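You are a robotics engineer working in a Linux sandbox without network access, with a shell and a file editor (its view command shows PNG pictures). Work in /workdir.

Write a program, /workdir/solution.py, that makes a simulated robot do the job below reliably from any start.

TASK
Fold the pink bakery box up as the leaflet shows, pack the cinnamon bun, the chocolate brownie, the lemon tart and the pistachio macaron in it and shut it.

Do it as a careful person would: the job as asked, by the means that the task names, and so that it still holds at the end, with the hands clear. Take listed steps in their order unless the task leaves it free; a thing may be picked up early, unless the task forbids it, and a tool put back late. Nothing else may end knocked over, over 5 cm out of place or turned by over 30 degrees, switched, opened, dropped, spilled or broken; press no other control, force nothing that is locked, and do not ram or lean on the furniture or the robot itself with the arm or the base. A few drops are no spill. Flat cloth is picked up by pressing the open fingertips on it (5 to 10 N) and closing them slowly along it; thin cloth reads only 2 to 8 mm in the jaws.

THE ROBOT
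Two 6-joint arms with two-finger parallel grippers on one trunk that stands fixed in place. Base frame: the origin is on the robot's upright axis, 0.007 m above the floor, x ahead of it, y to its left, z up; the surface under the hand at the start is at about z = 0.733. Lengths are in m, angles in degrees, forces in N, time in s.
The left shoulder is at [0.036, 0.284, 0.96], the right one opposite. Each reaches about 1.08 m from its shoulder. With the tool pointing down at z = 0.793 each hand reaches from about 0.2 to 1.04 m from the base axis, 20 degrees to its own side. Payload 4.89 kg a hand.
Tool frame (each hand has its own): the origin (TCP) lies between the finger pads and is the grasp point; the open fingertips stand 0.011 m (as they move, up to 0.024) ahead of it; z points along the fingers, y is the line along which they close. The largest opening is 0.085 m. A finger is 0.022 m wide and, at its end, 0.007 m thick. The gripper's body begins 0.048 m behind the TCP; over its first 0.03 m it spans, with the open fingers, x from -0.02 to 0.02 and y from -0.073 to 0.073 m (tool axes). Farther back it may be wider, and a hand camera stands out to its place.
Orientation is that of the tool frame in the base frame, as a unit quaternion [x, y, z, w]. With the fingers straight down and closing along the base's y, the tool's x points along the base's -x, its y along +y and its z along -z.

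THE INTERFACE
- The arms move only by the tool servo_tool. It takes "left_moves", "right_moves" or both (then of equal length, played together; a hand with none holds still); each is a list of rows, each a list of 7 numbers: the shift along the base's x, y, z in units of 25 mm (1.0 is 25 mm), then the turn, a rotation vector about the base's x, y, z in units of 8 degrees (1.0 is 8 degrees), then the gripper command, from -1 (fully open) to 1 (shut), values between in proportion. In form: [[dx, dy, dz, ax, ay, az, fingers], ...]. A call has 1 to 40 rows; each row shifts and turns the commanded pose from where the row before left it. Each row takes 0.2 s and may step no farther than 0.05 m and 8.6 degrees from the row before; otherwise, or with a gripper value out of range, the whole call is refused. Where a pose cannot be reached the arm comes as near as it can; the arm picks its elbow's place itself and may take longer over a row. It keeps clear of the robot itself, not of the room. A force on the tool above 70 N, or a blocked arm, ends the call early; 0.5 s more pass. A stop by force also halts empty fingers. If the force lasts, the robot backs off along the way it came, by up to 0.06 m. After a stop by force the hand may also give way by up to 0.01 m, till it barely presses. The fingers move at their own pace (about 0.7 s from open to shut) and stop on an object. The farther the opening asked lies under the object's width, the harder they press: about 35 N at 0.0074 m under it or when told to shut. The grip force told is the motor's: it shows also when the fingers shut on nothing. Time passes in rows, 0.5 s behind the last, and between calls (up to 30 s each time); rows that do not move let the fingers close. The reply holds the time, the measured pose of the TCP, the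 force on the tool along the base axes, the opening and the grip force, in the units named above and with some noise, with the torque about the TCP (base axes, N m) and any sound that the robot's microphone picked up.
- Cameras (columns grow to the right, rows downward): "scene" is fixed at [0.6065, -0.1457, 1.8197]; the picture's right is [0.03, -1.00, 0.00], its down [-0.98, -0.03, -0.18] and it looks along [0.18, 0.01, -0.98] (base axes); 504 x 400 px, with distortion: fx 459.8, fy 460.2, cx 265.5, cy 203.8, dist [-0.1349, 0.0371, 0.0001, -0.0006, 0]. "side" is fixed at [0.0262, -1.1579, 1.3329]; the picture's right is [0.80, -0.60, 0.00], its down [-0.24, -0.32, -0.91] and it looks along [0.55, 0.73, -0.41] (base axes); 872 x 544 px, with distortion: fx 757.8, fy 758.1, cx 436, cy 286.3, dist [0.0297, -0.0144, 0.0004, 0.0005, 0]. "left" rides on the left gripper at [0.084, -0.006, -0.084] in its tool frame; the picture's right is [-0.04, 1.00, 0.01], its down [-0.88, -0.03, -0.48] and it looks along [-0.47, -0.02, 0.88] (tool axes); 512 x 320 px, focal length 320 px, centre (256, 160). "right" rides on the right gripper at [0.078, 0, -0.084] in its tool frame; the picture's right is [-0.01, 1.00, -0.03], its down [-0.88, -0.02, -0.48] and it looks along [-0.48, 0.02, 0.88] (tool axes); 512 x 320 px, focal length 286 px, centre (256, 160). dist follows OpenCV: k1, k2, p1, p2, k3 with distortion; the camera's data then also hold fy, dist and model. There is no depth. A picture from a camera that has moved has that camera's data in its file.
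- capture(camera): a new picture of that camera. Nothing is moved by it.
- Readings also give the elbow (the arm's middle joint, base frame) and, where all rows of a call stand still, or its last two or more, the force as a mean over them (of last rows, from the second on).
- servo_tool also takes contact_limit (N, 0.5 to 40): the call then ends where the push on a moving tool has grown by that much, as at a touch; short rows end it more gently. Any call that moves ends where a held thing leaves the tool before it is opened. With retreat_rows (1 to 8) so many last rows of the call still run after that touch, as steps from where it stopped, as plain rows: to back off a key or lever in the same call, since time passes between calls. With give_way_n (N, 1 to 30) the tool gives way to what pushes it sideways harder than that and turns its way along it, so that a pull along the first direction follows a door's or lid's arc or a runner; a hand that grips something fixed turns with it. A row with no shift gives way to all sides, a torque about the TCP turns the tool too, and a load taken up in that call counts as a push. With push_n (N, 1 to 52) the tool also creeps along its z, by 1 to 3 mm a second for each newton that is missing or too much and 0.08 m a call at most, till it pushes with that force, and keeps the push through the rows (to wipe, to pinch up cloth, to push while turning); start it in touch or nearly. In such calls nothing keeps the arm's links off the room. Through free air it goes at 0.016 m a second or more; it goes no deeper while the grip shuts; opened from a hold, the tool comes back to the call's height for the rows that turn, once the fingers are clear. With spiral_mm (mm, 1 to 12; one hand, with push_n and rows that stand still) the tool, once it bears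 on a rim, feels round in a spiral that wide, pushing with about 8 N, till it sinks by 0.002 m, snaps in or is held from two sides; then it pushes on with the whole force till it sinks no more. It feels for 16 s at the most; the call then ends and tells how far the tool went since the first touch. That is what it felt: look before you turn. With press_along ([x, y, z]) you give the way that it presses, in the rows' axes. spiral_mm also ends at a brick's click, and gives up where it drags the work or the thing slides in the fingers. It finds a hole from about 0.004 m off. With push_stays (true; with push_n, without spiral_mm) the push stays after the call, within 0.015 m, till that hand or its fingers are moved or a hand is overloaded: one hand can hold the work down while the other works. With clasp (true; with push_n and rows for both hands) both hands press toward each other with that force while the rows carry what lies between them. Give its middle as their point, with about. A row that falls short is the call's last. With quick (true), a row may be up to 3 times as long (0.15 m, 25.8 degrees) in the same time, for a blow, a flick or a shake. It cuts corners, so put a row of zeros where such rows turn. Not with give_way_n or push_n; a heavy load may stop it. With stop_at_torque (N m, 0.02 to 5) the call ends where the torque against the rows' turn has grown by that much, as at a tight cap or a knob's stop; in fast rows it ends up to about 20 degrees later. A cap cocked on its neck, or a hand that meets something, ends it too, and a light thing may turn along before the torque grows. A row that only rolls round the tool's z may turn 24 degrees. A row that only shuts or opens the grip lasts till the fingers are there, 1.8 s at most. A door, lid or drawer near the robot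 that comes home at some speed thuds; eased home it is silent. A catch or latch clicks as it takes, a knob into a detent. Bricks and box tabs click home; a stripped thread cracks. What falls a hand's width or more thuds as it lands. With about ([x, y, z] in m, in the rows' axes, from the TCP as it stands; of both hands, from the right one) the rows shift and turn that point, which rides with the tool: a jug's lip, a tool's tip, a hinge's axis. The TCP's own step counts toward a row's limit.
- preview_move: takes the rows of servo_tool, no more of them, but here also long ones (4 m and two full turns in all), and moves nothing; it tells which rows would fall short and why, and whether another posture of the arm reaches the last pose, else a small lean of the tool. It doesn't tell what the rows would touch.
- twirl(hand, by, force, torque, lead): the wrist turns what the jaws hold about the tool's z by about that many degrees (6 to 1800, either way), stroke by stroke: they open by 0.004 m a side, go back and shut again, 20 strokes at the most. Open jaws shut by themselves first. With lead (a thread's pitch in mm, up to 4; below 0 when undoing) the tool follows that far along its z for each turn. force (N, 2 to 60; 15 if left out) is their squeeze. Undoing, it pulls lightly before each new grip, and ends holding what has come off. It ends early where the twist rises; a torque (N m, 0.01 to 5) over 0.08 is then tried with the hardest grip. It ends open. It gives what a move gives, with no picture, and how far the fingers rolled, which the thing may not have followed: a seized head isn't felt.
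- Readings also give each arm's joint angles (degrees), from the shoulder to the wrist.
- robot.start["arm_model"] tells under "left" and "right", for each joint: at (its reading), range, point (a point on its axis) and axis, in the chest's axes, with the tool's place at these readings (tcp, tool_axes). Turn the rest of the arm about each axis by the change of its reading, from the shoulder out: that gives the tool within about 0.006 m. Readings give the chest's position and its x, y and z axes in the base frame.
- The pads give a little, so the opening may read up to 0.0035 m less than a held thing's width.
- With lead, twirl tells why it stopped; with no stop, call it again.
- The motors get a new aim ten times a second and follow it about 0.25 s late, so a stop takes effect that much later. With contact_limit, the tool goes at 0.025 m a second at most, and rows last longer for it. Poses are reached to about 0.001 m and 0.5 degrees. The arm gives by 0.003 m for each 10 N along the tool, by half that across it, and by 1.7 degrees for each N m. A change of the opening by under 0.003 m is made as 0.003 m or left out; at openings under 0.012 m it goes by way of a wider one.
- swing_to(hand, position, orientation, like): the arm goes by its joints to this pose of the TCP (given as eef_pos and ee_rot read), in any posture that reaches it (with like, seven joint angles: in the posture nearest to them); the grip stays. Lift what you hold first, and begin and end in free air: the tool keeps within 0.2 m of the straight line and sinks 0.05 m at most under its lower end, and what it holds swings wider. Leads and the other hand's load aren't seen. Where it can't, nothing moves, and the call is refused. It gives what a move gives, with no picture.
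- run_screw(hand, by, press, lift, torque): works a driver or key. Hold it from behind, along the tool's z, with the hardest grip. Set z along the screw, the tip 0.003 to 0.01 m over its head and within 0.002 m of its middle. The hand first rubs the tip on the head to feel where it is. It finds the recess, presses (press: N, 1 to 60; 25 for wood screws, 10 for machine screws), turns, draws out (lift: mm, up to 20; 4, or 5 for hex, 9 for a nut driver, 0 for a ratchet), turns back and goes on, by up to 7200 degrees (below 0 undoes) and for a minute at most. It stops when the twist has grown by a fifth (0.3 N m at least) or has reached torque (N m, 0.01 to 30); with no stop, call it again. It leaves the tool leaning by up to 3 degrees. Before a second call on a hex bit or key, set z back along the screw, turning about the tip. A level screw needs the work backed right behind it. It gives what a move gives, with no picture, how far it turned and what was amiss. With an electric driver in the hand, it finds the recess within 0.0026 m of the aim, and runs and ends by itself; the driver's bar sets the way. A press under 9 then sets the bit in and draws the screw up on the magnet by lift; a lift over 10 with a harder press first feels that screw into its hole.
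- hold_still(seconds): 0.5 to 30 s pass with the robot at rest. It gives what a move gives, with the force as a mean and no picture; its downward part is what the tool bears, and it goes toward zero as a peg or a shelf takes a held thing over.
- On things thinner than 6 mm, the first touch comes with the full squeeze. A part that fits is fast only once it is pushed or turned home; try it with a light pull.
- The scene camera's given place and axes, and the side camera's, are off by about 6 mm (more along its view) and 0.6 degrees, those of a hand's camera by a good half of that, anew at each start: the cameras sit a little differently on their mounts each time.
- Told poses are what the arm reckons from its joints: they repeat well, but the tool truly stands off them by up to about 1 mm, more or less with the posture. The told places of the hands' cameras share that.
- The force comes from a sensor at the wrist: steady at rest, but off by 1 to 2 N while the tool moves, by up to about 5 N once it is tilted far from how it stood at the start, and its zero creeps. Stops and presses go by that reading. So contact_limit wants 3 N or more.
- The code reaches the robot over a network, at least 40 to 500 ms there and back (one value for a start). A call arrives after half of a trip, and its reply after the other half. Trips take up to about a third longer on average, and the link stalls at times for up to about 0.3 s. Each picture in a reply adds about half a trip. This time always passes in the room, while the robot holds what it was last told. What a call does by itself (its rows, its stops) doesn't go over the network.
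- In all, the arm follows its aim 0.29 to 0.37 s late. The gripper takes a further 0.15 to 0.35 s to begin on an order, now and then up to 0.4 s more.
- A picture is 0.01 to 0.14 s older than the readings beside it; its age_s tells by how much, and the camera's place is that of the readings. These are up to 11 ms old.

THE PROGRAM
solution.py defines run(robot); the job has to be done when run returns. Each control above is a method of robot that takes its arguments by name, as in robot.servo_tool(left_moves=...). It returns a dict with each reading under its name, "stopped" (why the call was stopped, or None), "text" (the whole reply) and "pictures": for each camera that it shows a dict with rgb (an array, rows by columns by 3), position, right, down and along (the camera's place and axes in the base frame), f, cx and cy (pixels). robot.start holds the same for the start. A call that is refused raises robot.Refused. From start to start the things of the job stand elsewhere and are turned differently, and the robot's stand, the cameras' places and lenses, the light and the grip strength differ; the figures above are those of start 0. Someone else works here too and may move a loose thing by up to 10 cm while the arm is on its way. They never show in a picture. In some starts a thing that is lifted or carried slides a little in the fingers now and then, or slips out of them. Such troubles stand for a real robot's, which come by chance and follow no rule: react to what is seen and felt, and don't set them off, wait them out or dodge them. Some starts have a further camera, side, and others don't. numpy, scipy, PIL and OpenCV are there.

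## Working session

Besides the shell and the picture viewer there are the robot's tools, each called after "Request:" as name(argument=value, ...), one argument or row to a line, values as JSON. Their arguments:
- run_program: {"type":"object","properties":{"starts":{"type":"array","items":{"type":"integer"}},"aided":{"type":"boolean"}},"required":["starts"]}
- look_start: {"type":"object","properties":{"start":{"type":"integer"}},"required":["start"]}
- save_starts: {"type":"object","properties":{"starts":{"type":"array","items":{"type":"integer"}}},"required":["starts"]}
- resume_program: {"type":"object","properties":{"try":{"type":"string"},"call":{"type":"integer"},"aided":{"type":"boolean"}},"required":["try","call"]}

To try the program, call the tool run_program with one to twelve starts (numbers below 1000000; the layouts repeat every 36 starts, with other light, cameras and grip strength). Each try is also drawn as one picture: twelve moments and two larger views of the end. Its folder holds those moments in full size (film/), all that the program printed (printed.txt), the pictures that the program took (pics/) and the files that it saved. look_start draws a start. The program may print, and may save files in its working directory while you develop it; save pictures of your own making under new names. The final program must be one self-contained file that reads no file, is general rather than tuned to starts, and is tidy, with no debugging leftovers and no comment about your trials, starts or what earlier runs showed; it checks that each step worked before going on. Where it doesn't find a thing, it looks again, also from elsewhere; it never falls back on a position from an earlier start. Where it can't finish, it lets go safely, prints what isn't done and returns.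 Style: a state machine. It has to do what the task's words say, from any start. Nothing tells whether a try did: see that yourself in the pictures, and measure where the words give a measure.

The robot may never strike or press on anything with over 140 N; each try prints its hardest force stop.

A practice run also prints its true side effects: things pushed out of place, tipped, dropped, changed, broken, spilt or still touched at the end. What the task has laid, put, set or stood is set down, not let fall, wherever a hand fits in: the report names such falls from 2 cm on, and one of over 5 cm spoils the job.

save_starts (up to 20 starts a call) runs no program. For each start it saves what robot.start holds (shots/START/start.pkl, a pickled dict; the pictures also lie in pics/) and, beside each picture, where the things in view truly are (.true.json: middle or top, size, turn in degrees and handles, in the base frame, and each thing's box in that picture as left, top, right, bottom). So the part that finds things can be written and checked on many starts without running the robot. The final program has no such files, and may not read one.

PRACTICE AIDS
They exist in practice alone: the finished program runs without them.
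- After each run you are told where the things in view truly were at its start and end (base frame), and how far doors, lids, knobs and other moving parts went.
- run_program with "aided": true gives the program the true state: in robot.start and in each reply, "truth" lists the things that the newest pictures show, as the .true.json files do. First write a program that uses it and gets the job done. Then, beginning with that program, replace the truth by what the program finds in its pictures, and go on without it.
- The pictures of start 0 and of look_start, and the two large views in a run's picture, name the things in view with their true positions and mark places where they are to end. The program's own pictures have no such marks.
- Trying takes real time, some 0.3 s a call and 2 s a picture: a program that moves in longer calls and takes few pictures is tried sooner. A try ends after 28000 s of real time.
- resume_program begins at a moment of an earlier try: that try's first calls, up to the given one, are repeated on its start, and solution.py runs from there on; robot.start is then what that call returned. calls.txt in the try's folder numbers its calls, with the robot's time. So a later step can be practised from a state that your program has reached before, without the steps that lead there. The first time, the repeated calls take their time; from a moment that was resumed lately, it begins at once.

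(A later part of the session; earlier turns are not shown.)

View /workdir/v/a.png

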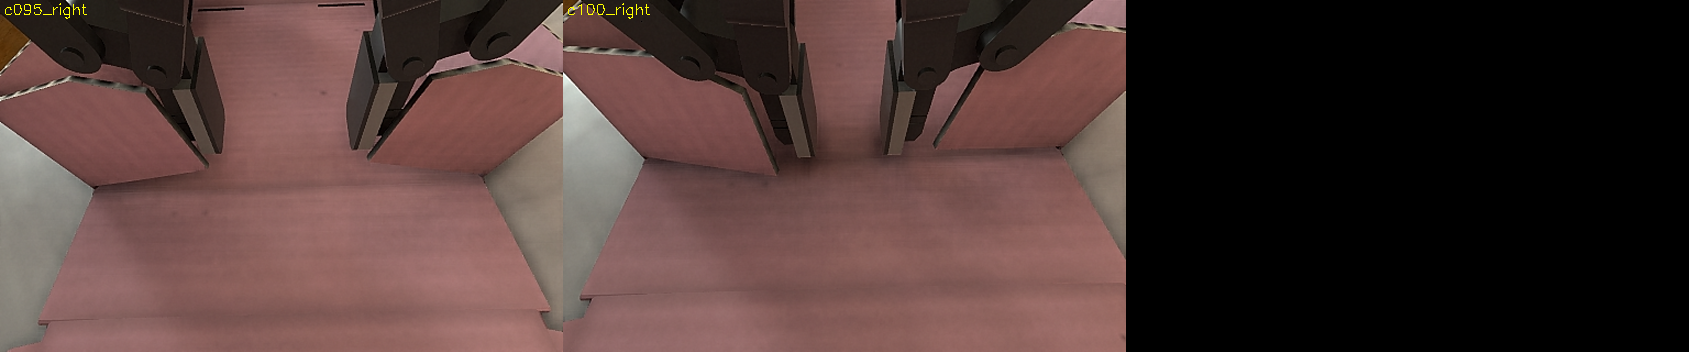

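```bash
cd /workdir/dev; ls -la . ../runs | head -80; cat lib0.py
```

```text
.:
total 92
drwxr-xr-x 2 agent agent 4096 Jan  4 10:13 .
drwxr-xr-x 8 agent agent 4096 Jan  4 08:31 ..
-rw-r--r-- 1 agent agent 3817 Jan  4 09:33 dry.py
-rw-r--r-- 1 agent agent 1126 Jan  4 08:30 e1.py
-rw-r--r-- 1 agent agent 2173 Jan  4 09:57 e10.py
-rw-r--r-- 1 agent agent 2641 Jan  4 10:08 e11.py
-rw-r--r-- 1 agent agent 1543 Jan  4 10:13 e12.py
-rw-r--r-- 1 agent agent 1587 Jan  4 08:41 e2.py
-rw-r--r-- 1 agent agent  913 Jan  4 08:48 e3.py
-rw-r--r-- 1 agent agent 1724 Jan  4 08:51 e4.py
-rw-r--r-- 1 agent agent 1980 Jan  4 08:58 e5.py
-rw-r--r-- 1 agent agent  658 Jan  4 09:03 e6.py
-rw-r--r-- 1 agent agent 1554 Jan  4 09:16 e7.py
-rw-r--r-- 1 agent agent  833 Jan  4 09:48 e8.py
-rw-r--r-- 1 agent agent 1431 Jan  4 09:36 e9.py
-rw-r--r-- 1 agent agent 3250 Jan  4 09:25 kin.py
-rw-r--r-- 1 agent agent  961 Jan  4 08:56 lay.py
-rwxr-xr-x 1 agent agent  160 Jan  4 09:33 lg.sh
-rw-r--r-- 1 agent agent 9659 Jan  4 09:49 lib0.py
-rw-r--r-- 1 agent agent  798 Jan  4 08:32 mont.py
-rw-r--r-- 1 agent agent 1478 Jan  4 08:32 rect.py

../runs:
total 88
drwxr-xr-x 22 agent agent 4096 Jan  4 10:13 .
drwxr-xr-x  8 agent agent 4096 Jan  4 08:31 ..
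drwxr-xr-x  4 agent agent 4096 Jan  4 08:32 003_start0
drwxr-xr-x  4 agent agent 4096 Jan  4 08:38 004_start0
drwxr-xr-x  4 agent agent 4096 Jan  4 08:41 005_start0
drwxr-xr-x  4 agent agent 4096 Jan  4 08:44 006_start0
drwxr-xr-x  4 agent agent 4096 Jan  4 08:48 007_start0
drwxr-xr-x  4 agent agent 4096 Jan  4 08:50 008_start0
drwxr-xr-x  4 agent agent 4096 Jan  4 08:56 009_start0
drwxr-xr-x  4 agent agent 4096 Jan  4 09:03 010_start0
drwxr-xr-x  4 agent agent 4096 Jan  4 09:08 011_start0
drwxr-xr-x  4 agent agent 4096 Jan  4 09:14 012_start6
drwxr-xr-x  4 agent agent 4096 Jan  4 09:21 013_start42
drwxr-xr-x  4 agent agent 4096 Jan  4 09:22 013_start6
drwxr-xr-x  4 agent agent 4096 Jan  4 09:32 014_start0
drwxr-xr-x  4 agent agent 4096 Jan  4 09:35 015_start0
drwxr-xr-x  4 agent agent 4096 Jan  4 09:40 016_start0
drwxr-xr-x  4 agent agent 4096 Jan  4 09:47 017_start0
drwxr-xr-x  4 agent agent 4096 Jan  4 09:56 018_start0
drwxr-xr-x  4 agent agent 4096 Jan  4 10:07 019_start0
drwxr-xr-x  4 agent agent 4096 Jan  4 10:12 020_start0
drwxr-xr-x  4 agent agent 4096 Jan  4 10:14 021_start0
import numpy as np, cv2, pickle, os, time
from scipy.spatial.transform import Rotation as Rot
np.set_printoptions(precision=1, suppress=True, linewidth=200)
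HANDS = ('left', 'right')
DOWN = Rot.from_quat([0, 1, 0, 0])
def rx(a): return Rot.from_euler('x', a, degrees=True)
def ry(a): return Rot.from_euler('y', a, degrees=True)
def rz(a): return Rot.from_euler('z', a, degrees=True)
def sind(a): return np.sin(np.radians(a))
def cosd(a): return np.cos(np.radians(a))
def log(*a):
    with open('log.txt', 'a') as f: print(*a, file=f)
def tiplen(g): return 10.6 - 43.4 + np.sqrt(57.15**2 - (g / 2 - 5.3)**2)
AB = {'right side':'RS','left side':'LS','right front ear':'RFE','left front ear':'LFE','right back ear':'RBE','left back ear':'LBE','front wall':'FW','wall top':'WT','inner wall':'IW','back wall':'BW','lid':'LID','lid flap':'FLAP','right lid wing':'RW','left lid wing':'LW'}
class Arms:
    """all in box frame, mm"""
    def __init__(s, robot, c, yaw, resume=None):
        s.robot = robot; s.dry = 'dry' in robot.start; s.ang = {}; s.shown = {}; s.last = robot.start; s.n = 0; s.t0=time.time()
        s.c = np.array(c, float) * 1000; s.R = rz(yaw)
        s.cmd = {h: (s.pos(h), s.rot(h), 85.0) for h in HANDS}
        if resume:
            s.cmd = pickle.load(open(f'/workdir/runs/{resume[0]}/st{resume[1]}.pkl', 'rb')); s.n = resume[1]
    def pos(s, h): return s.R.inv().apply(np.array(s.last[h + '_eef_pos']) * 1000 - s.c)
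    def rot(s, h): return s.R.inv() * Rot.from_quat(s.last[h + '_ee_rot'])
    def force(s, h): return s.R.inv().apply(np.array(s.last[h + '_wrist_force']))
    def tip(s, h): return s.pos(h) + s.rot(h).apply([0, 0, tiplen(s.last[h + '_finger_gap'] * 1000)])
    def path(s, h, wps, step, turn):
        p, r, g = s.cmd[h]; out = []
        for w in wps:
            q = p if w[0] is None else np.array(w[0], float); t = r if w[1] is None else w[1]
            g2 = g if len(w) < 3 or w[2] is None else w[2]
            rv = (t * r.inv()).as_rotvec(degrees=True)
            n = max(1, int(np.ceil(np.linalg.norm(q - p) / step)), int(np.ceil(np.linalg.norm(rv) / turn)))
            if len(w) > 3: n = max(n, w[3])
            for i in range(1, n + 1):
                out.append((p + (q - p) * i / n, Rot.from_rotvec(rv * i / n, degrees=True) * r, g + (g2 - g) * i / n))
            p, r, g = q, t, g2
        return out
    def report(s, hs=HANDS):
        r = s.last; s.n += 1
        pickle.dump(s.cmd, open(f'st{s.n}.pkl', 'wb'))
        T = s.T = {t['name']: t for t in r.get('truth', [])}
        b = T.get('pink bakery box')
        s.ang.update({AB[n[16:]]: t['now'] for n, t in sorted(T.items()) if 'now' in t and n[16:] in AB})
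        new = {k: v for k, v in s.ang.items() if abs(v - s.shown.get(k, 0)) > .9}; s.shown.update(new)
        f = lambda x, d=0: ','.join(f'{v:.{d}f}' for v in x)
        bx = b and f"[{f(s.R.inv().apply(np.array(b['centre'])*1000-s.c))} {(b['yaw']-s.R.as_euler('xyz',degrees=True)[2])%360-180:.0f} {b['tilt']}]"
        log(f"#{s.n} {r['clock']:.0f}s", *[f"{h[0].upper()}({f(s.tip(h))}) F({f(s.force(h))}) g{r[h+'_finger_gap']*1000:.0f}/{r[h+'_finger_force']:.0f}" for h in hs], 'STOP ' + r['stopped'][-40:] * ('as much' not in r['stopped']) if r['stopped'] else '',
            bx if bx != s.shown.get('box') else '', ' '.join(f'{k}{v:.0f}' for k, v in new.items()))
        s.shown['box'] = bx
    def go(s, step=40, turn=8.0, **kw):
        P = {h: s.path(h, kw.pop(h), step, turn) for h in HANDS if h in kw}
        n = max(len(r) for r in P.values())
        for h in P: P[h] += [P[h][-1]] * (n - len(P[h]))
        for i in range(0, n, 40):
            rows = {}; seq = {}
            for h in P:
                seq[h] = q = [s.cmd[h]] + P[h][i:i + 40]
                rows[h + '_moves'] = [[float(x) for x in (*s.R.apply(b[0] - a[0]) / 25, *s.R.apply((b[1] * a[1].inv()).as_rotvec(degrees=True)) / 8, np.clip(1 - 2 * b[2] / 85, -1, 1))] for a, b in zip(q, q[1:])]
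            s.last = s.robot.servo_tool(**rows, **kw)
            for h in P:
                s.cmd[h] = seq[h][-1]
                if s.last['stopped']:
                    m = s.pos(h); best = None
                    for a, b in zip(seq[h], seq[h][1:]):
                        d = b[0] - a[0]; t = np.clip((m - a[0]) @ d / max(d @ d, 1e-9), 0, 1); p = a[0] + t * d
                        e = np.linalg.norm(p - m)
                        if best is None or e < best[0]: best = (e, (p, Rot.from_rotvec((b[1] * a[1].inv()).as_rotvec() * t) * a[1], b[2]))
                    s.cmd[h] = best[1]
            s.report(list(P))
            if not s.last['stopped'] and not kw.get('push_n'):
                for h in P:
                    e = np.linalg.norm(s.pos(h) - s.cmd[h][0])
                    if e > 22: log('  SHORT', h, round(e))
            if 'ound' in s.last['text'] or 'lick' in s.last['text']: log('  TEXT', [l for l in s.last['text'].split('\n') if 'ound' in l or 'lick' in l])
            if s.last['stopped']: break
        return s.last
    def rel(s, h, d, n=1, g=None): return (s.cmd[h][0] + d, None, g, n)
    def wait(s, t): s.last = s.robot.hold_still(seconds=t); s.report([])
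    def cap(s, *cams):
        for cam in cams:
            r = s.robot.capture(camera=cam); s.n += 1
            pickle.dump(s.cmd, open(f'st{s.n}.pkl', 'wb'))
            cv2.imwrite(f'c{s.n:03d}_{cam}.png', r['pictures'][cam]['rgb'][..., ::-1])
        log(f'#{s.n} cap', cams, f'real {time.time()-s.t0:.0f}')
        return r
def tip(u, v, w, R, g=0.0, n=1, off=(0, 0, 0)):
    return (np.array([u, v, w]) - R.apply(np.array(off) + [0, 0, tiplen(g)]), R, g, n)
def lean(az, t):
    """wrist leans toward azimuth az by t degrees"""
    return Rot.from_rotvec(np.array([-sind(az), cosd(az), 0]) * t, degrees=True)
def sync(A, h): A.cmd[h] = (A.pos(h), A.cmd[h][1], A.cmd[h][2])
def hold(A, h, u, v, w, R, F=30, g=0):
    A.go(**{h: [tip(u, v, w + 70, R, g), tip(u, v, w + 6, R, g, n=4)]})
    A.go(**{h: [A.rel(h, [0, 0, -10], 3), (None, None, None, 3), A.rel(h, [-F * .05, 0, -10], 2)]}, push_n=F, push_stays=True, press_along=[0, 0, -1])
def unhold(A, h, up=90):
    A.go(**{h: [A.rel(h, [0, 0, up], 4)]}); log('resync', A.pos(h) - A.cmd[h][0]); sync(A, h)

def frame(robot):
    T = {t['name']: t for t in robot.start['truth']}
    b = T['pink bakery box']; c = np.array(b['centre']) - [0, 0, 0.0015]
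    return c, (b['yaw'] + 360) % 360 - 180
def pose(roll=0, az=0, t=0): return lean(az, t) * rz(roll) * DOWN
def point(A, h, off):
    return A.pos(h) + A.rot(h).apply(np.array(off) + [0, 0, tiplen(A.last[h + '_finger_gap'] * 1000)])
def lift(A, h, c, c2, az, r0, R0, F=14, under=12, top=90, ends=(20, 40)):
    g = 85; n = np.array([cosd(az), sind(az), 0]); R = lean(az, 3.5) * R0
    off = (0, 42.5 * np.sign(R0.apply([0, 1, 0]) @ n), 0)
    P = lambda d, w, k=1: tip(c[0] + d * n[0], c[1] + d * n[1], w, R, g, n=k, off=off)
    go = lambda w, **k: A.go(**{h: w}, **k)
    w = P(r0 - 15, 90); go([(w[0] + [c2[0] - c[0], c2[1] - c[1] * 1.0 - 25 * (c != c2), 0], *w[1:]), P(r0 - 15, 14, 4)])
    go([P(r0 - 15, -2)], step=1.5, contact_limit=3); z = point(A, h, off)[2] - 3.0; sync(A, h)
    if A.dry: z = 2
    go([P(r0 - 15, z + 8), P(r0 + 8, z + 8, 2)]); f0 = A.force(h)
    for end in ends:
        go([P(r0 + 8, z + 3, 2), P(r0 + 6, z - .5, 2), P(r0 + 3, z - .5, 2)])
        go([P(r0 - 9, z - .5)], step=1.5, contact_limit=5); m = (point(A, h, off) - [*c, 0]) @ n; sync(A, h)
        if A.dry: m = r0
        d = m; e = 3
        for i in range(5):
            d -= e; go([P(d, z - .5, 2)]); e = min(2.5, (F - (A.force(h) - f0) @ n) * 0.28)
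            if e < 0.6 or A.dry: break
        log('  edge', round(m, 1), round(d, 1), round(z, 1))
        go([P(d - r0 * (1 - cosd(a)), z + r0 * sind(a)) for a in np.linspace(3, end, end // 5 + 1)])
        go([P(r0 + 8, z + r0 * sind(end) - 3, 2)])
    m = r0; c = c2
    a0 = np.degrees(np.arcsin((under + 3) / r0))
    go([P(m + 6, z + 2, 3), P(m + 6, z + 2)] + [P(m - 1 - r0 * (1 - cosd(a)), z + r0 * sind(a) - under) for a in np.linspace(a0, top, 13)])
    def Q(th, r=r0 - 12): return P(m - r0 + r * cosd(th) + 1.5 * sind(th), z + 1.5 + r * sind(th) - 1.5 * cosd(th))
    return P, Q
def side(A, s):
    P, Q = lift(A, 'right', (86.5 * s, 45), (86.5 * s, -5), 90 - 90 * s, 53.5, pose(90, -90, 24))
    A.go(right=[Q(a) for a in (100, 110, 120, 130, 136)]); A.wait(6)
    A.go(right=[Q(a) for a in (115, 90, 60)] + [P(25, 90, 2)])
def ear(A, h, su, sv, R, end=158):
    def P(a, z=19, c=14):
        r = np.interp(a, (20, 110), (46, 40))
        return tip(su * (91 - r * sind(a) + c * cosd(a)), sv * (88 + r * cosd(a) + c * sind(a)), z, R)
    A.go(**{h: [P(-32, 90), P(-32, 90), P(-32)]}, step=30)
    A.go(**{h: [P(a) for a in np.linspace(-15, 45, 5)]})
    A.go(**{h: [P(a) for a in np.linspace(60, 90, 3)]})
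    A.go(**{h: [P(a) for a in np.linspace(105, end, 5)] + [P(end)] * 8})
    A.go(**{h: [P(a) for a in (130, 105, 80, 65)] + [P(65, 90)]})
def roll(A, R):
    h = 'left'
    def at(v, w, g, n=1): return tip(0, v, w, R, g, n=n, off=(0, -g / 2, 0))
    A.go(left=[at(215, 130, 0), at(215, 48, 0, 4)])
    A.go(left=[at(91.5 + 110 * cosd(a) + 15, 110 * sind(a) - 18, g) for a, g in zip((40, 50, 60, 70, 80, 90), (0, 0, 10, 25, 40, 45))])
    for pts in ([(95, 92), (82, 88), (70, 80)], [(60, 70), (52, 60)], [(50, 50), (52, 40)], [(57, 31)]):
        A.go(left=[at(v, w, 45) for v, w in pts], step=8)
    A.cap('right', 'side')
    for v, w, g in ((60, 28, 33), (70, 23, 23), (78, 21, 15), (83.5, 20, 9), (86, 20, 4)):
        A.go(left=[at(v, w, g, 3)])
    A.go(left=[at(68, 20, 40, 3), at(68, 100, 40, 3)])
    A.cap('right', 'side')
```

```bash
cd /workdir/dev; cat e8.py; echo ------; cat e10.py; echo -----; cat e11.py; echo ------; cat e12.py; echo -----; cat lg.sh
```

```text
def run(robot):
    A = Arms(robot, *frame(robot))
    bad=lambda k,v: not A.dry and A.ang[k]<v
    A.go(right=[tip(-80,-60,200,pose(90,-90,24),85)], left=[tip(-15,150,200,pose(-90,135,17),0)])
    hold(A,'left',3,72,5,pose(-90,135,17),40)
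    side(A,-1)
    if bad('RS',60): return
    side(A,1)
    if bad('LS',60): return
    ear(A,'right',1,-1,pose(90))
    if bad('LBE',50): return
    ear(A,'right',-1,-1,pose(90))
    unhold(A,'left',110); hold(A,'left',-60,185,5,pose(0,135,17),30)
    ear(A,'right',1,1,pose(90))
    hold(A,'right',0,-48,5,pose(90,-90,18),35)
    unhold(A,'left',110)
    RL=pose(0,180,12)
    ear(A,'left',-1,1,pose(0,135,17))
    A.cap('side','right')
    P,Q=lift(A,'left',(0,91.5),(0,91.5),90,110.5,RL,11,16,75,(24,40))
    A.go(left=[P(60,94,3),P(80,135,2)])
    if bad('FW',20): return
    roll(A,RL)
------
def front(A, R0):
    h='left'; az=90; c=(0,91.5); r0=110.5; F=10
    g = 85; n = np.array([0,1.,0]); R = lean(az, 3.5) * R0; off=(0,42.5,0)
    P = lambda d, w, k=1: tip(0, c[1] + d, w, R, g, n=k, off=off)
    go = lambda w, **k: A.go(**{h: w}, **k)
    go([P(r0 - 15, 90), P(r0 - 15, 14, 4)])
    go([P(r0 - 15, -2)], step=1.5, contact_limit=3); z = point(A, h, off)[2] - 3.0; sync(A, h)
    go([P(r0 - 15, z + 8), P(r0 + 8, z + 8, 2)]); f0 = A.force(h)
    for end in (33,55):
        go([P(r0 + 8, z + 3, 2), P(r0 + 6, z - .5, 2), P(r0 + 3, z - .5, 2)])
        go([P(r0 - 9, z - .5)], step=1.5, contact_limit=5); m = (point(A, h, off) - [*c, 0]) @ n; sync(A, h)
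        d = m; e = 3
        for i in range(5):
            d -= e; go([P(d, z - .5, 2)]); e = min(2.5, (F - (A.force(h) - f0) @ n) * 0.28)
            if e < 0.6: break
        log('  edge', round(m, 1), round(d, 1), round(z, 1))
        W=[]
        for a in np.linspace(3, end, end // 5 + 1):
            r=r0-min(a/10,3); W.append(P(d-r0+r*cosd(a), z + r * sind(a)))
        go(W[:-3]); go(W[-3:]+W[-1:]*5)
        go([P(r0 + 8, z + r0 * sind(end) - 12, 4)])
    go([P(r0+6,z+2,3),P(r0-4,z+2,2)]+[P(r0*cosd(a)-2,z+r0*sind(a)-u) for a,u in zip(np.linspace(18,80,11),np.linspace(27,17,11))])
    go([P(60,85,3),P(112,60,3)])
def roll(A, R):
    def at(v, w, g, n=1): return tip(0, v, w, R, g, n=n, off=(0, -g / 2, 0))
    A.go(left=[at(150,130,85,3),at(215, 130, 0,4),at(215,130,0,3), at(215, 48, 0, 4)])
    A.go(left=[at(91.5 + 110 * cosd(a) + 13, 110 * sind(a) - 25, g) for a, g in zip((42, 50, 60, 70, 80, 90), (0, 0, 10, 25, 40, 45))])
    for pts in ([(95, 84), (82, 82)], [(70, 77), (60, 70)], [(52, 60)], [(49, 50), (51, 40)], [(56, 31)]):
        A.go(left=[at(v, w, 45) for v, w in pts], step=8)
    A.cap('right', 'side')
    for v, w, g in ((60, 28, 33), (70, 23, 23), (78, 21, 15), (83.5, 20, 9), (86, 20, 4)):
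        A.go(left=[at(v, w, g, 3)])
    A.go(left=[at(68, 20, 40, 3), at(68, 100, 40, 3)])
    A.cap('right', 'side')
def run(robot):
    A = Arms(robot, [0.749,-0.244,0.7325], -13, resume=('018_start0',72))
    RL=pose(0,180,12)
    front(A,RL)
    if A.ang['FW']>22: roll(A,RL)
-----
def front(A, R0):
    h='left'; az=90; c=(0,91.5); r0=110.5; F=10
    g = 85; n = np.array([0,1.,0]); R = lean(az, 3.5) * R0; off=(0,42.5,0)
    P = lambda d, w, k=1: tip(0, c[1] + d, w, R, g, n=k, off=off)
    go = lambda w, **k: A.go(**{h: w}, **k)
    go([P(r0 - 15, 90), P(r0 - 15, 14, 4)])
    go([P(r0 - 15, -2)], step=1.5, contact_limit=3); z = point(A, h, off)[2] - 3.0; sync(A, h)
    go([P(r0 - 15, z + 8), P(r0 + 8, z + 8, 2)]); f0 = A.force(h)
    for end in (33,55):
        go([P(r0 + 8, z + 3, 2), P(r0 + 6, z - .5, 2), P(r0 + 3, z - .5, 2)])
        go([P(r0 - 9, z - .5)], step=1.5, contact_limit=5); m = (point(A, h, off) - [*c, 0]) @ n; sync(A, h)
        d = m; e = 3
        for i in range(5):
            d -= e; go([P(d, z - .5, 2)]); e = min(2.5, (F - (A.force(h) - f0) @ n) * 0.28)
            if e < 0.6: break
        log('  edge', round(m, 1), round(d, 1), round(z, 1))
        W=[]
        for a in np.linspace(3, end, end // 5 + 1):
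            r=r0-min(a/10,3); W.append(P(d-r0+r*cosd(a), z + r * sind(a)))
        go(W[:-3]); go(W[-3:]+W[-1:]*5)
        go([P(r0 + 8, z + r0 * sind(end) - 12, 4)])
    go([P(r0+6,z+2,3),P(r0-4,z+2,2)]+[P(r0*cosd(a)-2,z+r0*sind(a)-u) for a,u in zip(np.linspace(18,80,11),np.linspace(27,17,11))])
    go([P(60,85,3),P(112,60,3)])
def roll(A, R):
    def at(v, w, g, n=1): return tip(0, v, w, R, g, n=n, off=(0, -g / 2, 0))
    A.go(left=[at(150,130,85,3),at(215, 130, 0,4),at(215,130,0,3), at(215, 48, 0, 4)])
    A.go(left=[at(91.5 + 110 * cosd(a) + 13, 110 * sind(a) - 25, g) for a, g in zip((42, 50, 60, 70, 80, 90), (0, 0, 10, 25, 40, 45))])
    for pts in ([(95, 84), (82, 82)], [(70, 77), (60, 70)], [(52, 60)], [(49, 50), (51, 40)], [(56, 31)]):
        A.go(left=[at(v, w, 45) for v, w in pts], step=8)
    A.cap('left')
    for v, w, g in ((60, 28, 33), (70, 23, 23), (78, 21, 15), (83.5, 20, 9), (86, 20, 4)):
        A.go(left=[at(v, w, g, 3)])
    A.go(left=[at(68, 20, 40, 3), at(68, 100, 40, 3)])
    A.cap('left')
def earhold(A):
    R=pose(90,-90,12)
    def at(th,n=1,dw=0):
        u=86.5+44*cosd(th)-57*sind(th); w=1.5+44*sind(th)+57*cosd(th)
        return tip(1,-93,w+dw,R,min(85,2*(u-3.5)),n=n)
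    A.go(right=[at(66,4,40),at(66,4,4)])
    A.go(right=[at(72,2)]); A.cap('right')
    A.go(right=[at(76,2),at(80,2)])
    A.go(right=[at(84,2),at(88,2)])
    A.go(right=[at(91,2)])
    A.go(right=[at(91,5)],push_n=25,push_stays=True,press_along=[0,0,-1]); A.cap('right')
def run(robot):
    A = Arms(robot, [0.749,-0.244,0.7325], -13, resume=('019_start0',92))
    RL=pose(0,180,12)
    unhold(A,'right',110)
    earhold(A)
    if A.ang['LS']>85: roll(A,RL)
------
def earhold(A):
    R=pose(90,-90,10)
    at=lambda w,g,n=1: tip(1,-83,w,R,g,n=n)
    A.go(right=[at(100,0,3),at(27,0,4),at(27,50,4)]); A.cap('right')
    A.go(right=[at(17,46,2)])
    A.go(right=[at(12,38,2)])
    A.go(right=[at(7,31,2)])
    A.go(right=[at(3,31,2),at(3,31,5)],push_n=35,push_stays=True,press_along=[0,0,-1]); A.cap('right')
def roll(A, R):
    at=lambda v,w,n=1: tip(0,v,w,R,0,n=n)
    A.go(left=[tip(0,165,130,R,85,n=3),at(222,130,4),at(222,130,3),at(222,48,4)])
    A.go(left=[at(91.5+110*cosd(a)+15,110*sind(a)-u) for a,u in zip((40,50,60,70,80,90),(22,20,18,16,14,11))])
    for pts in ([(94,96),(82,90),(72,83)],[(60,70),(52,57)],[(50,44)],[(54,33)],[(58,28)]):
        A.go(left=[at(v,w) for v,w in pts], step=8)
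    A.cap('left'); A.wait(8)
    A.go(left=[at(50,44),at(52,60),at(70,90),at(90,125)],step=12)
    B=lambda v,w,g=85,n=1: tip(0,v,w,R,g,n=n,off=(0,g/2,0))
    A.go(left=[B(145,115,85,4),B(145,115,85,2),B(145,30,85,4)])
    A.go(left=[B(93+53*cosd(a),53*sind(a)-9) for a in (45,55,65,75,85,90)]); A.cap('left')
    A.go(left=[B(93,44,52,5)])
    A.go(left=[B(93,32,52,3)])
    A.go(left=[B(93,20,48,3)]); A.cap('left')
    A.go(left=[B(93,14,36,3)])
    A.go(left=[B(93,14,20,3)])
    A.go(left=[B(91,14,6,3),B(91,14,6,3)])
    A.go(left=[B(108,14,40,3),B(108,14,40,2)])
    A.go(left=[B(108,100,40,3)]); A.cap('left')
def run(robot):
    A = Arms(robot, [0.749,-0.244,0.7325], -13, resume=('019_start0',92))
    RL=pose(0,180,12)
    unhold(A,'right',110)
    earhold(A)
    if A.ang['LS']>83: roll(A,RL)
-----
#!/bin/bash
cd /workdir; date; N=$(ls runs | tail -1 | cut -d_ -f1); for D in runs/${N}_*; do echo $D; sed 's/  */ /g; s/-0,/0,/g; s/-0)/0)/g' $D/log.txt; done
```

```bash
cd /workdir; ls v start0 start0/pics runs/020_start0 runs/021_start0; cat runs/020_start0/log.txt | sed 's/  */ /g'; cat dev/e7.py; cat dev/mont.py; cat dev/rect.py
```

```text
runs/020_start0:
c096_right.png
c101_right.png
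c109_left.png
c116_left.png
calls.txt
film
film.png
log.txt
pics
printed.txt
solution.py
st100.pkl
st101.pkl
st102.pkl
st103.pkl
st104.pkl
st105.pkl
st106.pkl
st107.pkl
st108.pkl
st109.pkl
st110.pkl
st111.pkl
st112.pkl
st113.pkl
st114.pkl
st115.pkl
st116.pkl
st93.pkl
st94.pkl
st95.pkl
st96.pkl
st97.pkl
st98.pkl
st99.pkl

runs/021_start0:
c095_right.png
c100_right.png
calls.txt
film
film.png
log.txt
pics
printed.txt
solution.py
st100.pkl
st93.pkl
st94.pkl
st95.pkl
st96.pkl
st97.pkl
st98.pkl
st99.pkl

start0:
pics

start0/pics:
000_left.json
000_left.png
000_right.json
000_right.png
000_scene.json
000_scene.png
000_side.json
000_side.png

v:
a.png
b.png
c.png
#93 189s R(-1,-48,101) F(1,0,-1) g0/28 [1,-1,2 1 0] FW34 IW1 LBE85 LFE85 LS72 RBE86 RFE86 RS73 WT5
resync [ 0.6 0.2 -10.4]
#94 192s R(1,-93,69) F(1,0,0) g85/0 
#95 193s R(1,-93,61) F(1,0,-0) g85/0 
#96 cap ('right',) real 5
#97 200s R(1,-93,55) F(1,0,1) g68/0 LS78 RS79
#98 212s R(1,-93,48) F(0,-0,4) g53/0 LS79 RS86
#99 213s R(0,-93,45) F(1,-0,3) g49/0 [0,-1,2 1 0] RS88
#100 216s R(1,-94,32) F(-0,-1,8) g54/0 [1,-1,2 1 0] LFE88 LS92 RFE88 RS92
#101 cap ('right',) real 37
#102 220s L(0,215,47) F(-0,-1,1) g0/26 [1,0,2 1 0] 
#103 222s L(0,127,84) F(0,1,1) g45/0 FW86 IW5 LFE90 RFE90 WT10
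#104 224s L(0,105,82) F(1,3,2) g46/0 [1,0,4 1 1] FW90 IW11 WT18
#105 226s L(1,84,71) F(0,4,3) g47/0 [1,-1,2 1 1] WT40
#106 227s L(0,76,61) F(1,3,4) g48/0 [1,-1,2 1 0] WT53
#107 229s L(2,73,47) F(0,2,11) g49/6 IW14 WT70
#108 230s L(1,77,37) F(-0,1,3) g49/3 STOP e commanded pose is now the measured one FW88 IW13 WT79
#109 cap ('left',) real 61
#110 232s L(1,81,36) F(-4,8,14) g39/10 FW89 WT74
#111 234s L(2,83,35) F(-3,4,20) g33/14 IW15
#112 235s L(2,84,34) F(-1,-3,19) g34/14 WT77
#113 251s L(2,86,33) F(-2,-4,18) g34/14 [1,-1,2 0 0] FW86 WT80
#114 266s L(2,87,33) F(-2,-3,18) g34/14 
#115 268s L(2,87,33) F(1,-0,2) g34/14 STOP e commanded pose is now the measured one IW14
#116 cap ('left',) real 128
def flap(A, name, c, az, r0, tests):
    h='right'; g=85; n=np.array([cosd(az),sind(az),0])
    R0=rz(90)*DOWN if az in (0,180) else DOWN
    R = lean(az,4)*R0; off=(0,42.5*np.sign(R0.apply([0,1,0])@n),0)
    P=lambda d,w,k=1: tip(c[0]+d*n[0],c[1]+d*n[1],w,R,g,n=k,off=off)
    A.go(right=[P(r0+8,80),P(r0+8,5,4)])
    A.go(right=[P(r0+8,-5)],step=1.5,contact_limit=3); z=A.tip(h)[2]-3.0; sync(A,h)
    d=r0+1; F=12
    A.go(right=[P(d,z-0.3)],step=3)
    for i in range(7):
        e=min(2.5,(F-A.force(h)@n)*0.3)
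        if e<0.5: break
        d-=e; A.go(right=[P(d,z-0.3)])
    m=(A.tip(h)-[*c,0])@n+42.4; log('edge',d,m,z)
    A.go(right=[P(d-r0*(1-cosd(a)),z+r0*sind(a)) for a in (3,6,10,15,20,25,30,35,40,45)])
    A.go(right=[P(m+4,30,2),P(m+4,z+2,3)])
    A.go(right=[P(m-1-r0*(1-cosd(a)),z+r0*sind(a)-12) for a in (18,24,30,36,42,48,54,60,70,80,90)])
    r=r0-10
    def Q(th): return P(m-r0+r*cosd(th)+1.5*sind(th),z+1.5+r*sind(th)-1.5*cosd(th))
    for th,t in tests:
        A.go(right=[Q(a) for a in np.linspace(90,th,int((th-90)/12)+2)],step=15)
        if t: A.wait(t)
        A.go(right=[Q(a) for a in np.linspace(th,90,int((th-90)/20)+2)]+[P(40,r-4,4)])
    A.go(right=[P(45,90)])
def run(robot):
    T={t['name'][16:]:t for t in robot.start['truth']}
    A = Arms(robot, *frame(robot))
    A.go(right=[tip(90,-300,200,rz(90)*DOWN,85)])
    RL = lean(135,25)*rz(45)*DOWN
    hold(A,'left',-20,-170,6,RL,35)
    flap(A,'LW',(82,-265),0,46,[(130,0),(130,30),(150,0),(170,0)])
    flap(A,'FLAP',(0,-318),-90,47,[(150,0),(176,0),(176,10)])
import sys,cv2,numpy as np,glob,os
def mont(files,cols,scale,out,flip=True):
    ims=[]
    for f in files:
        a=cv2.imread(f)
        if flip and ('_left' in f or '_right' in f): a=np.ascontiguousarray(a[::-1,::-1])
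        W,H=int(512*scale),int(320*scale)
        k=min(W/a.shape[1],H/a.shape[0])
        a=cv2.resize(a,None,fx=k,fy=k,interpolation=cv2.INTER_CUBIC if k>1 else cv2.INTER_AREA)
        b=np.zeros((H,W,3),np.uint8); b[:a.shape[0],:a.shape[1]]=a[:H,:W]
        cv2.putText(b,os.path.basename(f)[:-4],(3,14),0,0.5,(0,255,255),1); ims.append(b)
    while len(ims)%cols: ims.append(ims[0]*0)
    cv2.imwrite(out,np.vstack([np.hstack(ims[i:i+cols]) for i in range(0,len(ims),cols)]))
if __name__=='__main__':
    mont(sys.argv[4:],int(sys.argv[2]),float(sys.argv[3]),sys.argv[1])
import json,cv2,numpy as np
from scipy.spatial.transform import Rotation as Rot
def load(f):
    c=json.load(open(f[:-4]+'.json')); c['rgb']=cv2.imread(f)[...,::-1].copy()
    for k in ('position','right','down','along'): c[k]=np.array(c[k])
    return c
def project(c,P):
    d=P-c['position']; z=d@c['along']; x=d@c['right']/z; y=d@c['down']/z
    if 'dist' in c:
        k1,k2,p1,p2,k3=c['dist']; r=x*x+y*y; g=1+r*(k1+r*(k2+r*k3))
        x,y=x*g+2*p1*x*y+p2*(r+2*x*x), y*g+p1*(r+2*y*y)+2*p2*x*y
    return np.stack([c['f']*x+c['cx'],c.get('fy',c['f'])*y+c['cy']],-1)
if __name__=='__main__':
    R=Rot.from_euler('z',-12.75,degrees=True)
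    out=[]
    for f,(v0,v1) in (('009',(220,20)),('011',(20,-180)),('014',(-180,-380))):
        c=load(f'runs/003_start0/pics/{f}_right.png')
        V,U=np.meshgrid(np.arange(v0,v1,-1/3),np.arange(150,-150,-1/3))
        P=R.apply(np.stack([U,V,U*0+3],-1).reshape(-1,3)/1000)+[0.749,-0.244,0.733]
        uv=project(c,P).reshape(U.shape+(2,)).astype(np.float32)
        out.append(cv2.remap(c['rgb'],uv[...,0],uv[...,1],cv2.INTER_CUBIC)[...,::-1])
    a=np.hstack(out).copy(); b=a.copy()
    for v in range(220,-380,-20):
        x=(220-v)*3; cv2.line(b,(x,0),(x,900),(255,255,0),1); cv2.putText(a,str(v),(x,12),0,0.4,(0,255,255))
    for u in range(140,-150,-20):
        y=(150-u)*3; cv2.line(b,(0,y),(1800,y),(255,255,0),1); cv2.putText(a,str(u),(0,y),0,0.4,(0,255,255))
    cv2.imwrite('v/a.png',cv2.addWeighted(a,1.2,b,0.15,0))
```

View /workdir/start0/pics/000_scene.png

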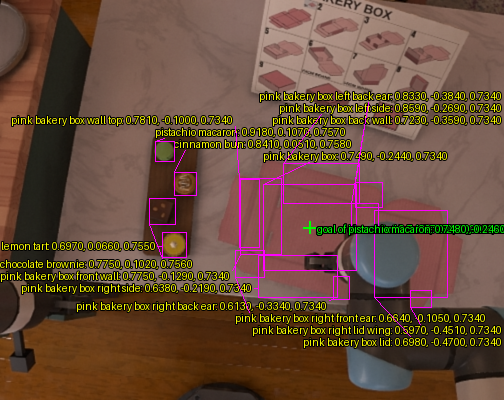

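```bash
cd /workdir; python3 dev/mont.py v/a.png 2 1.3 runs/020_start0/c096_right.png runs/020_start0/c101_right.png runs/020_start0/c109_left.png runs/020_start0/c116_left.png; ls runs/020_start0/film runs/003_start0/pics runs/004_start0/pics; cat shots/0/pics/*scene.true.json | head -c 3500
```

```text
runs/003_start0/pics:
000_left.json
000_left.png
000_right.json
000_right.png
000_scene.json
000_scene.png
000_side.json
000_side.png
002_right.json
002_right.png
004_right.json
004_right.png
007_right.json
007_right.png
009_right.json
009_right.png
011_right.json
011_right.png
014_right.json
014_right.png
016_right.json
016_right.png
017_side.json
017_side.png
020_right.json
020_right.png
022_right.json
022_right.png

runs/004_start0/pics:
000_left.json
000_left.png
000_right.json
000_right.png
000_scene.json
000_scene.png
000_side.json
000_side.png
012_left.json
012_left.png
013_side.json
013_side.png
028_left.json
028_left.png
044_left.json
044_left.png
045_side.json
045_side.png

runs/020_start0/film:
00_150s.png
01_160s.png
02_169s.png
03_179s.png
04_189s.png
05_200s.png
06_200s.png
07_212s.png
08_224s.png
09_251s.png
10_266s.png
11_269s.png
{"time_s": 0.0, "things": [{"name": "pink bakery box", "centre": [0.749, -0.244, 0.734], "size": [0.173, 0.183, 0.003], "yaw": 167.0, "tilt": 0, "foot_top_z": [0.733, 0.736], "box": [263, 184, 356, 270]}, {"name": "cinnamon bun", "centre": [0.841, 0.051, 0.758], "size": [0.053, 0.052, 0.029], "yaw": -176.0, "tilt": 0, "foot_top_z": [0.744, 0.773], "box": [174, 172, 196, 195]}, {"name": "pink bakery box inside", "top": [0.748, -0.246, 0.736], "size": [0.146, 0.146], "yaw": 167.0}, {"name": "chocolate brownie", "centre": [0.775, 0.102, 0.756], "size": [0.048, 0.048, 0.025], "yaw": -14.0, "tilt": 0, "foot_top_z": [0.744, 0.769], "box":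 [149, 198, 175, 224]}, {"name": "lemon tart", "centre": [0.697, 0.066, 0.755], "size": [0.054, 0.053, 0.023], "yaw": -113.0, "tilt": 0, "foot_top_z": [0.744, 0.767], "box": [162, 232, 186, 257]}, {"name": "pistachio macaron", "centre": [0.918, 0.107, 0.757], "size": [0.044, 0.043, 0.026], "yaw": 52.0, "tilt": 0, "foot_top_z": [0.744, 0.77], "box": [155, 141, 174, 161]}, {"name": "pink bakery box right side", "centre": [0.638, -0.219, 0.734], "moves": "turns", "axis": [0.22, 0.98, 0.0], "pivot": [0.664, -0.225, 0.734], "now": 0.0, "shut_open": [90.0, 0.0], "box": [258, 255, 337, 297]}, {"name": "pink bakery box right back ear", "centre": [0.613, -0.334, 0.734], "handles": [[0.612, -0.357, 0.734]], "moves": "turns", "axis": [-0.98, 0.22, 0.0], "pivot": [0.618, -0.305, 0.734], "now": 0.0, "shut_open": [90.0, 0.0], "box": [333, 276, 349, 299]}, {"name": "pink bakery box back wall", "centre": [0.723, -0.359, 0.734], "moves": "turns", "axis": [-0.98, 0.22, 0.0], "pivot": [0.729, -0.333, 0.734], "now": -0.0, "shut_open": [90.0, 0.0], "box": [351, 203, 378, 226]}, {"name": "pink bakery box right front ear", "centre": [0.664, -0.105, 0.734], "handles": [[0.673, -0.083, 0.734]], "moves": "turns", "axis": [0.98, -0.22, 0.0], "pivot": [0.657, -0.133, 0.734], "now": -0.0, "shut_open": [90.0, 0.0], "box": [235, 250, 264, 277]}, {"name": "pink bakery box right lid wing", "centre": [0.597, -0.451, 0.734], "handles": [[0.578, -0.459, 0.734]], "moves": "turns", "axis": [0.22, 0.98, 0.0], "pivot": [0.618, -0.452, 0.734], "now": 0.0, "shut_open": [90.0, 0.0], "box": [410, 290, 431, 307]}, {"name": "pink bakery box lid", "centre": [0.698, -0.47, 0.734], "moves": "turns", "axis": [-0.98, 0.22, 0.0], "pivot": [0.717, -0.385, 0.734], "now": 0.0, "shut_open": [90.0, 0.0], "box": [374, 210, 447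, 297]}, {"name": "pink bakery box front wall", "centre": [0.775, -0.129, 0.734], "moves": "turns", "axis": [0.98, -0.22, 0.0], "pivot": [0.769, -0.155, 0.734], "now": -0.0, "shut_open": [90.0, 0.0], "box": [240, 178, 281, 254]}, {"name": "pink bakery box left side", "centre": [0.859, -0.269, 0.734], "moves": "turns", "axis": [-0.22, -0.98, 0.0], "pivot": [0.833, -0.263, 0.734], "now": 0.0, "shut_open": [90.0, 0.0], "box": [283, 163, 359, 203]}, {"name": "pink bakery box left back ear", "centre": [0.833, -0.384, 0.734], "handles": [[0.818, -0.403, 0.734]], "moves": "turns", "axis": [-0.98, 0.22, 0.0], "pivot": [0.84, -0.355, 0.734], "now": 0.0, "shut_open": [90.0, 0.0], "box": [355, 182, 382, 207]}, {"name": "pink bakery box wall top", "centre": [0.781, -0.1, 0.734], "moves": "turns", "axis": [0.98, -0.22, 0.0], "pivot": [0.78, -0.103, 0.734], "now": -0.0, "shut_open": [90.0, 0.0], "box": [239, 179, 259, 247]}]}
```

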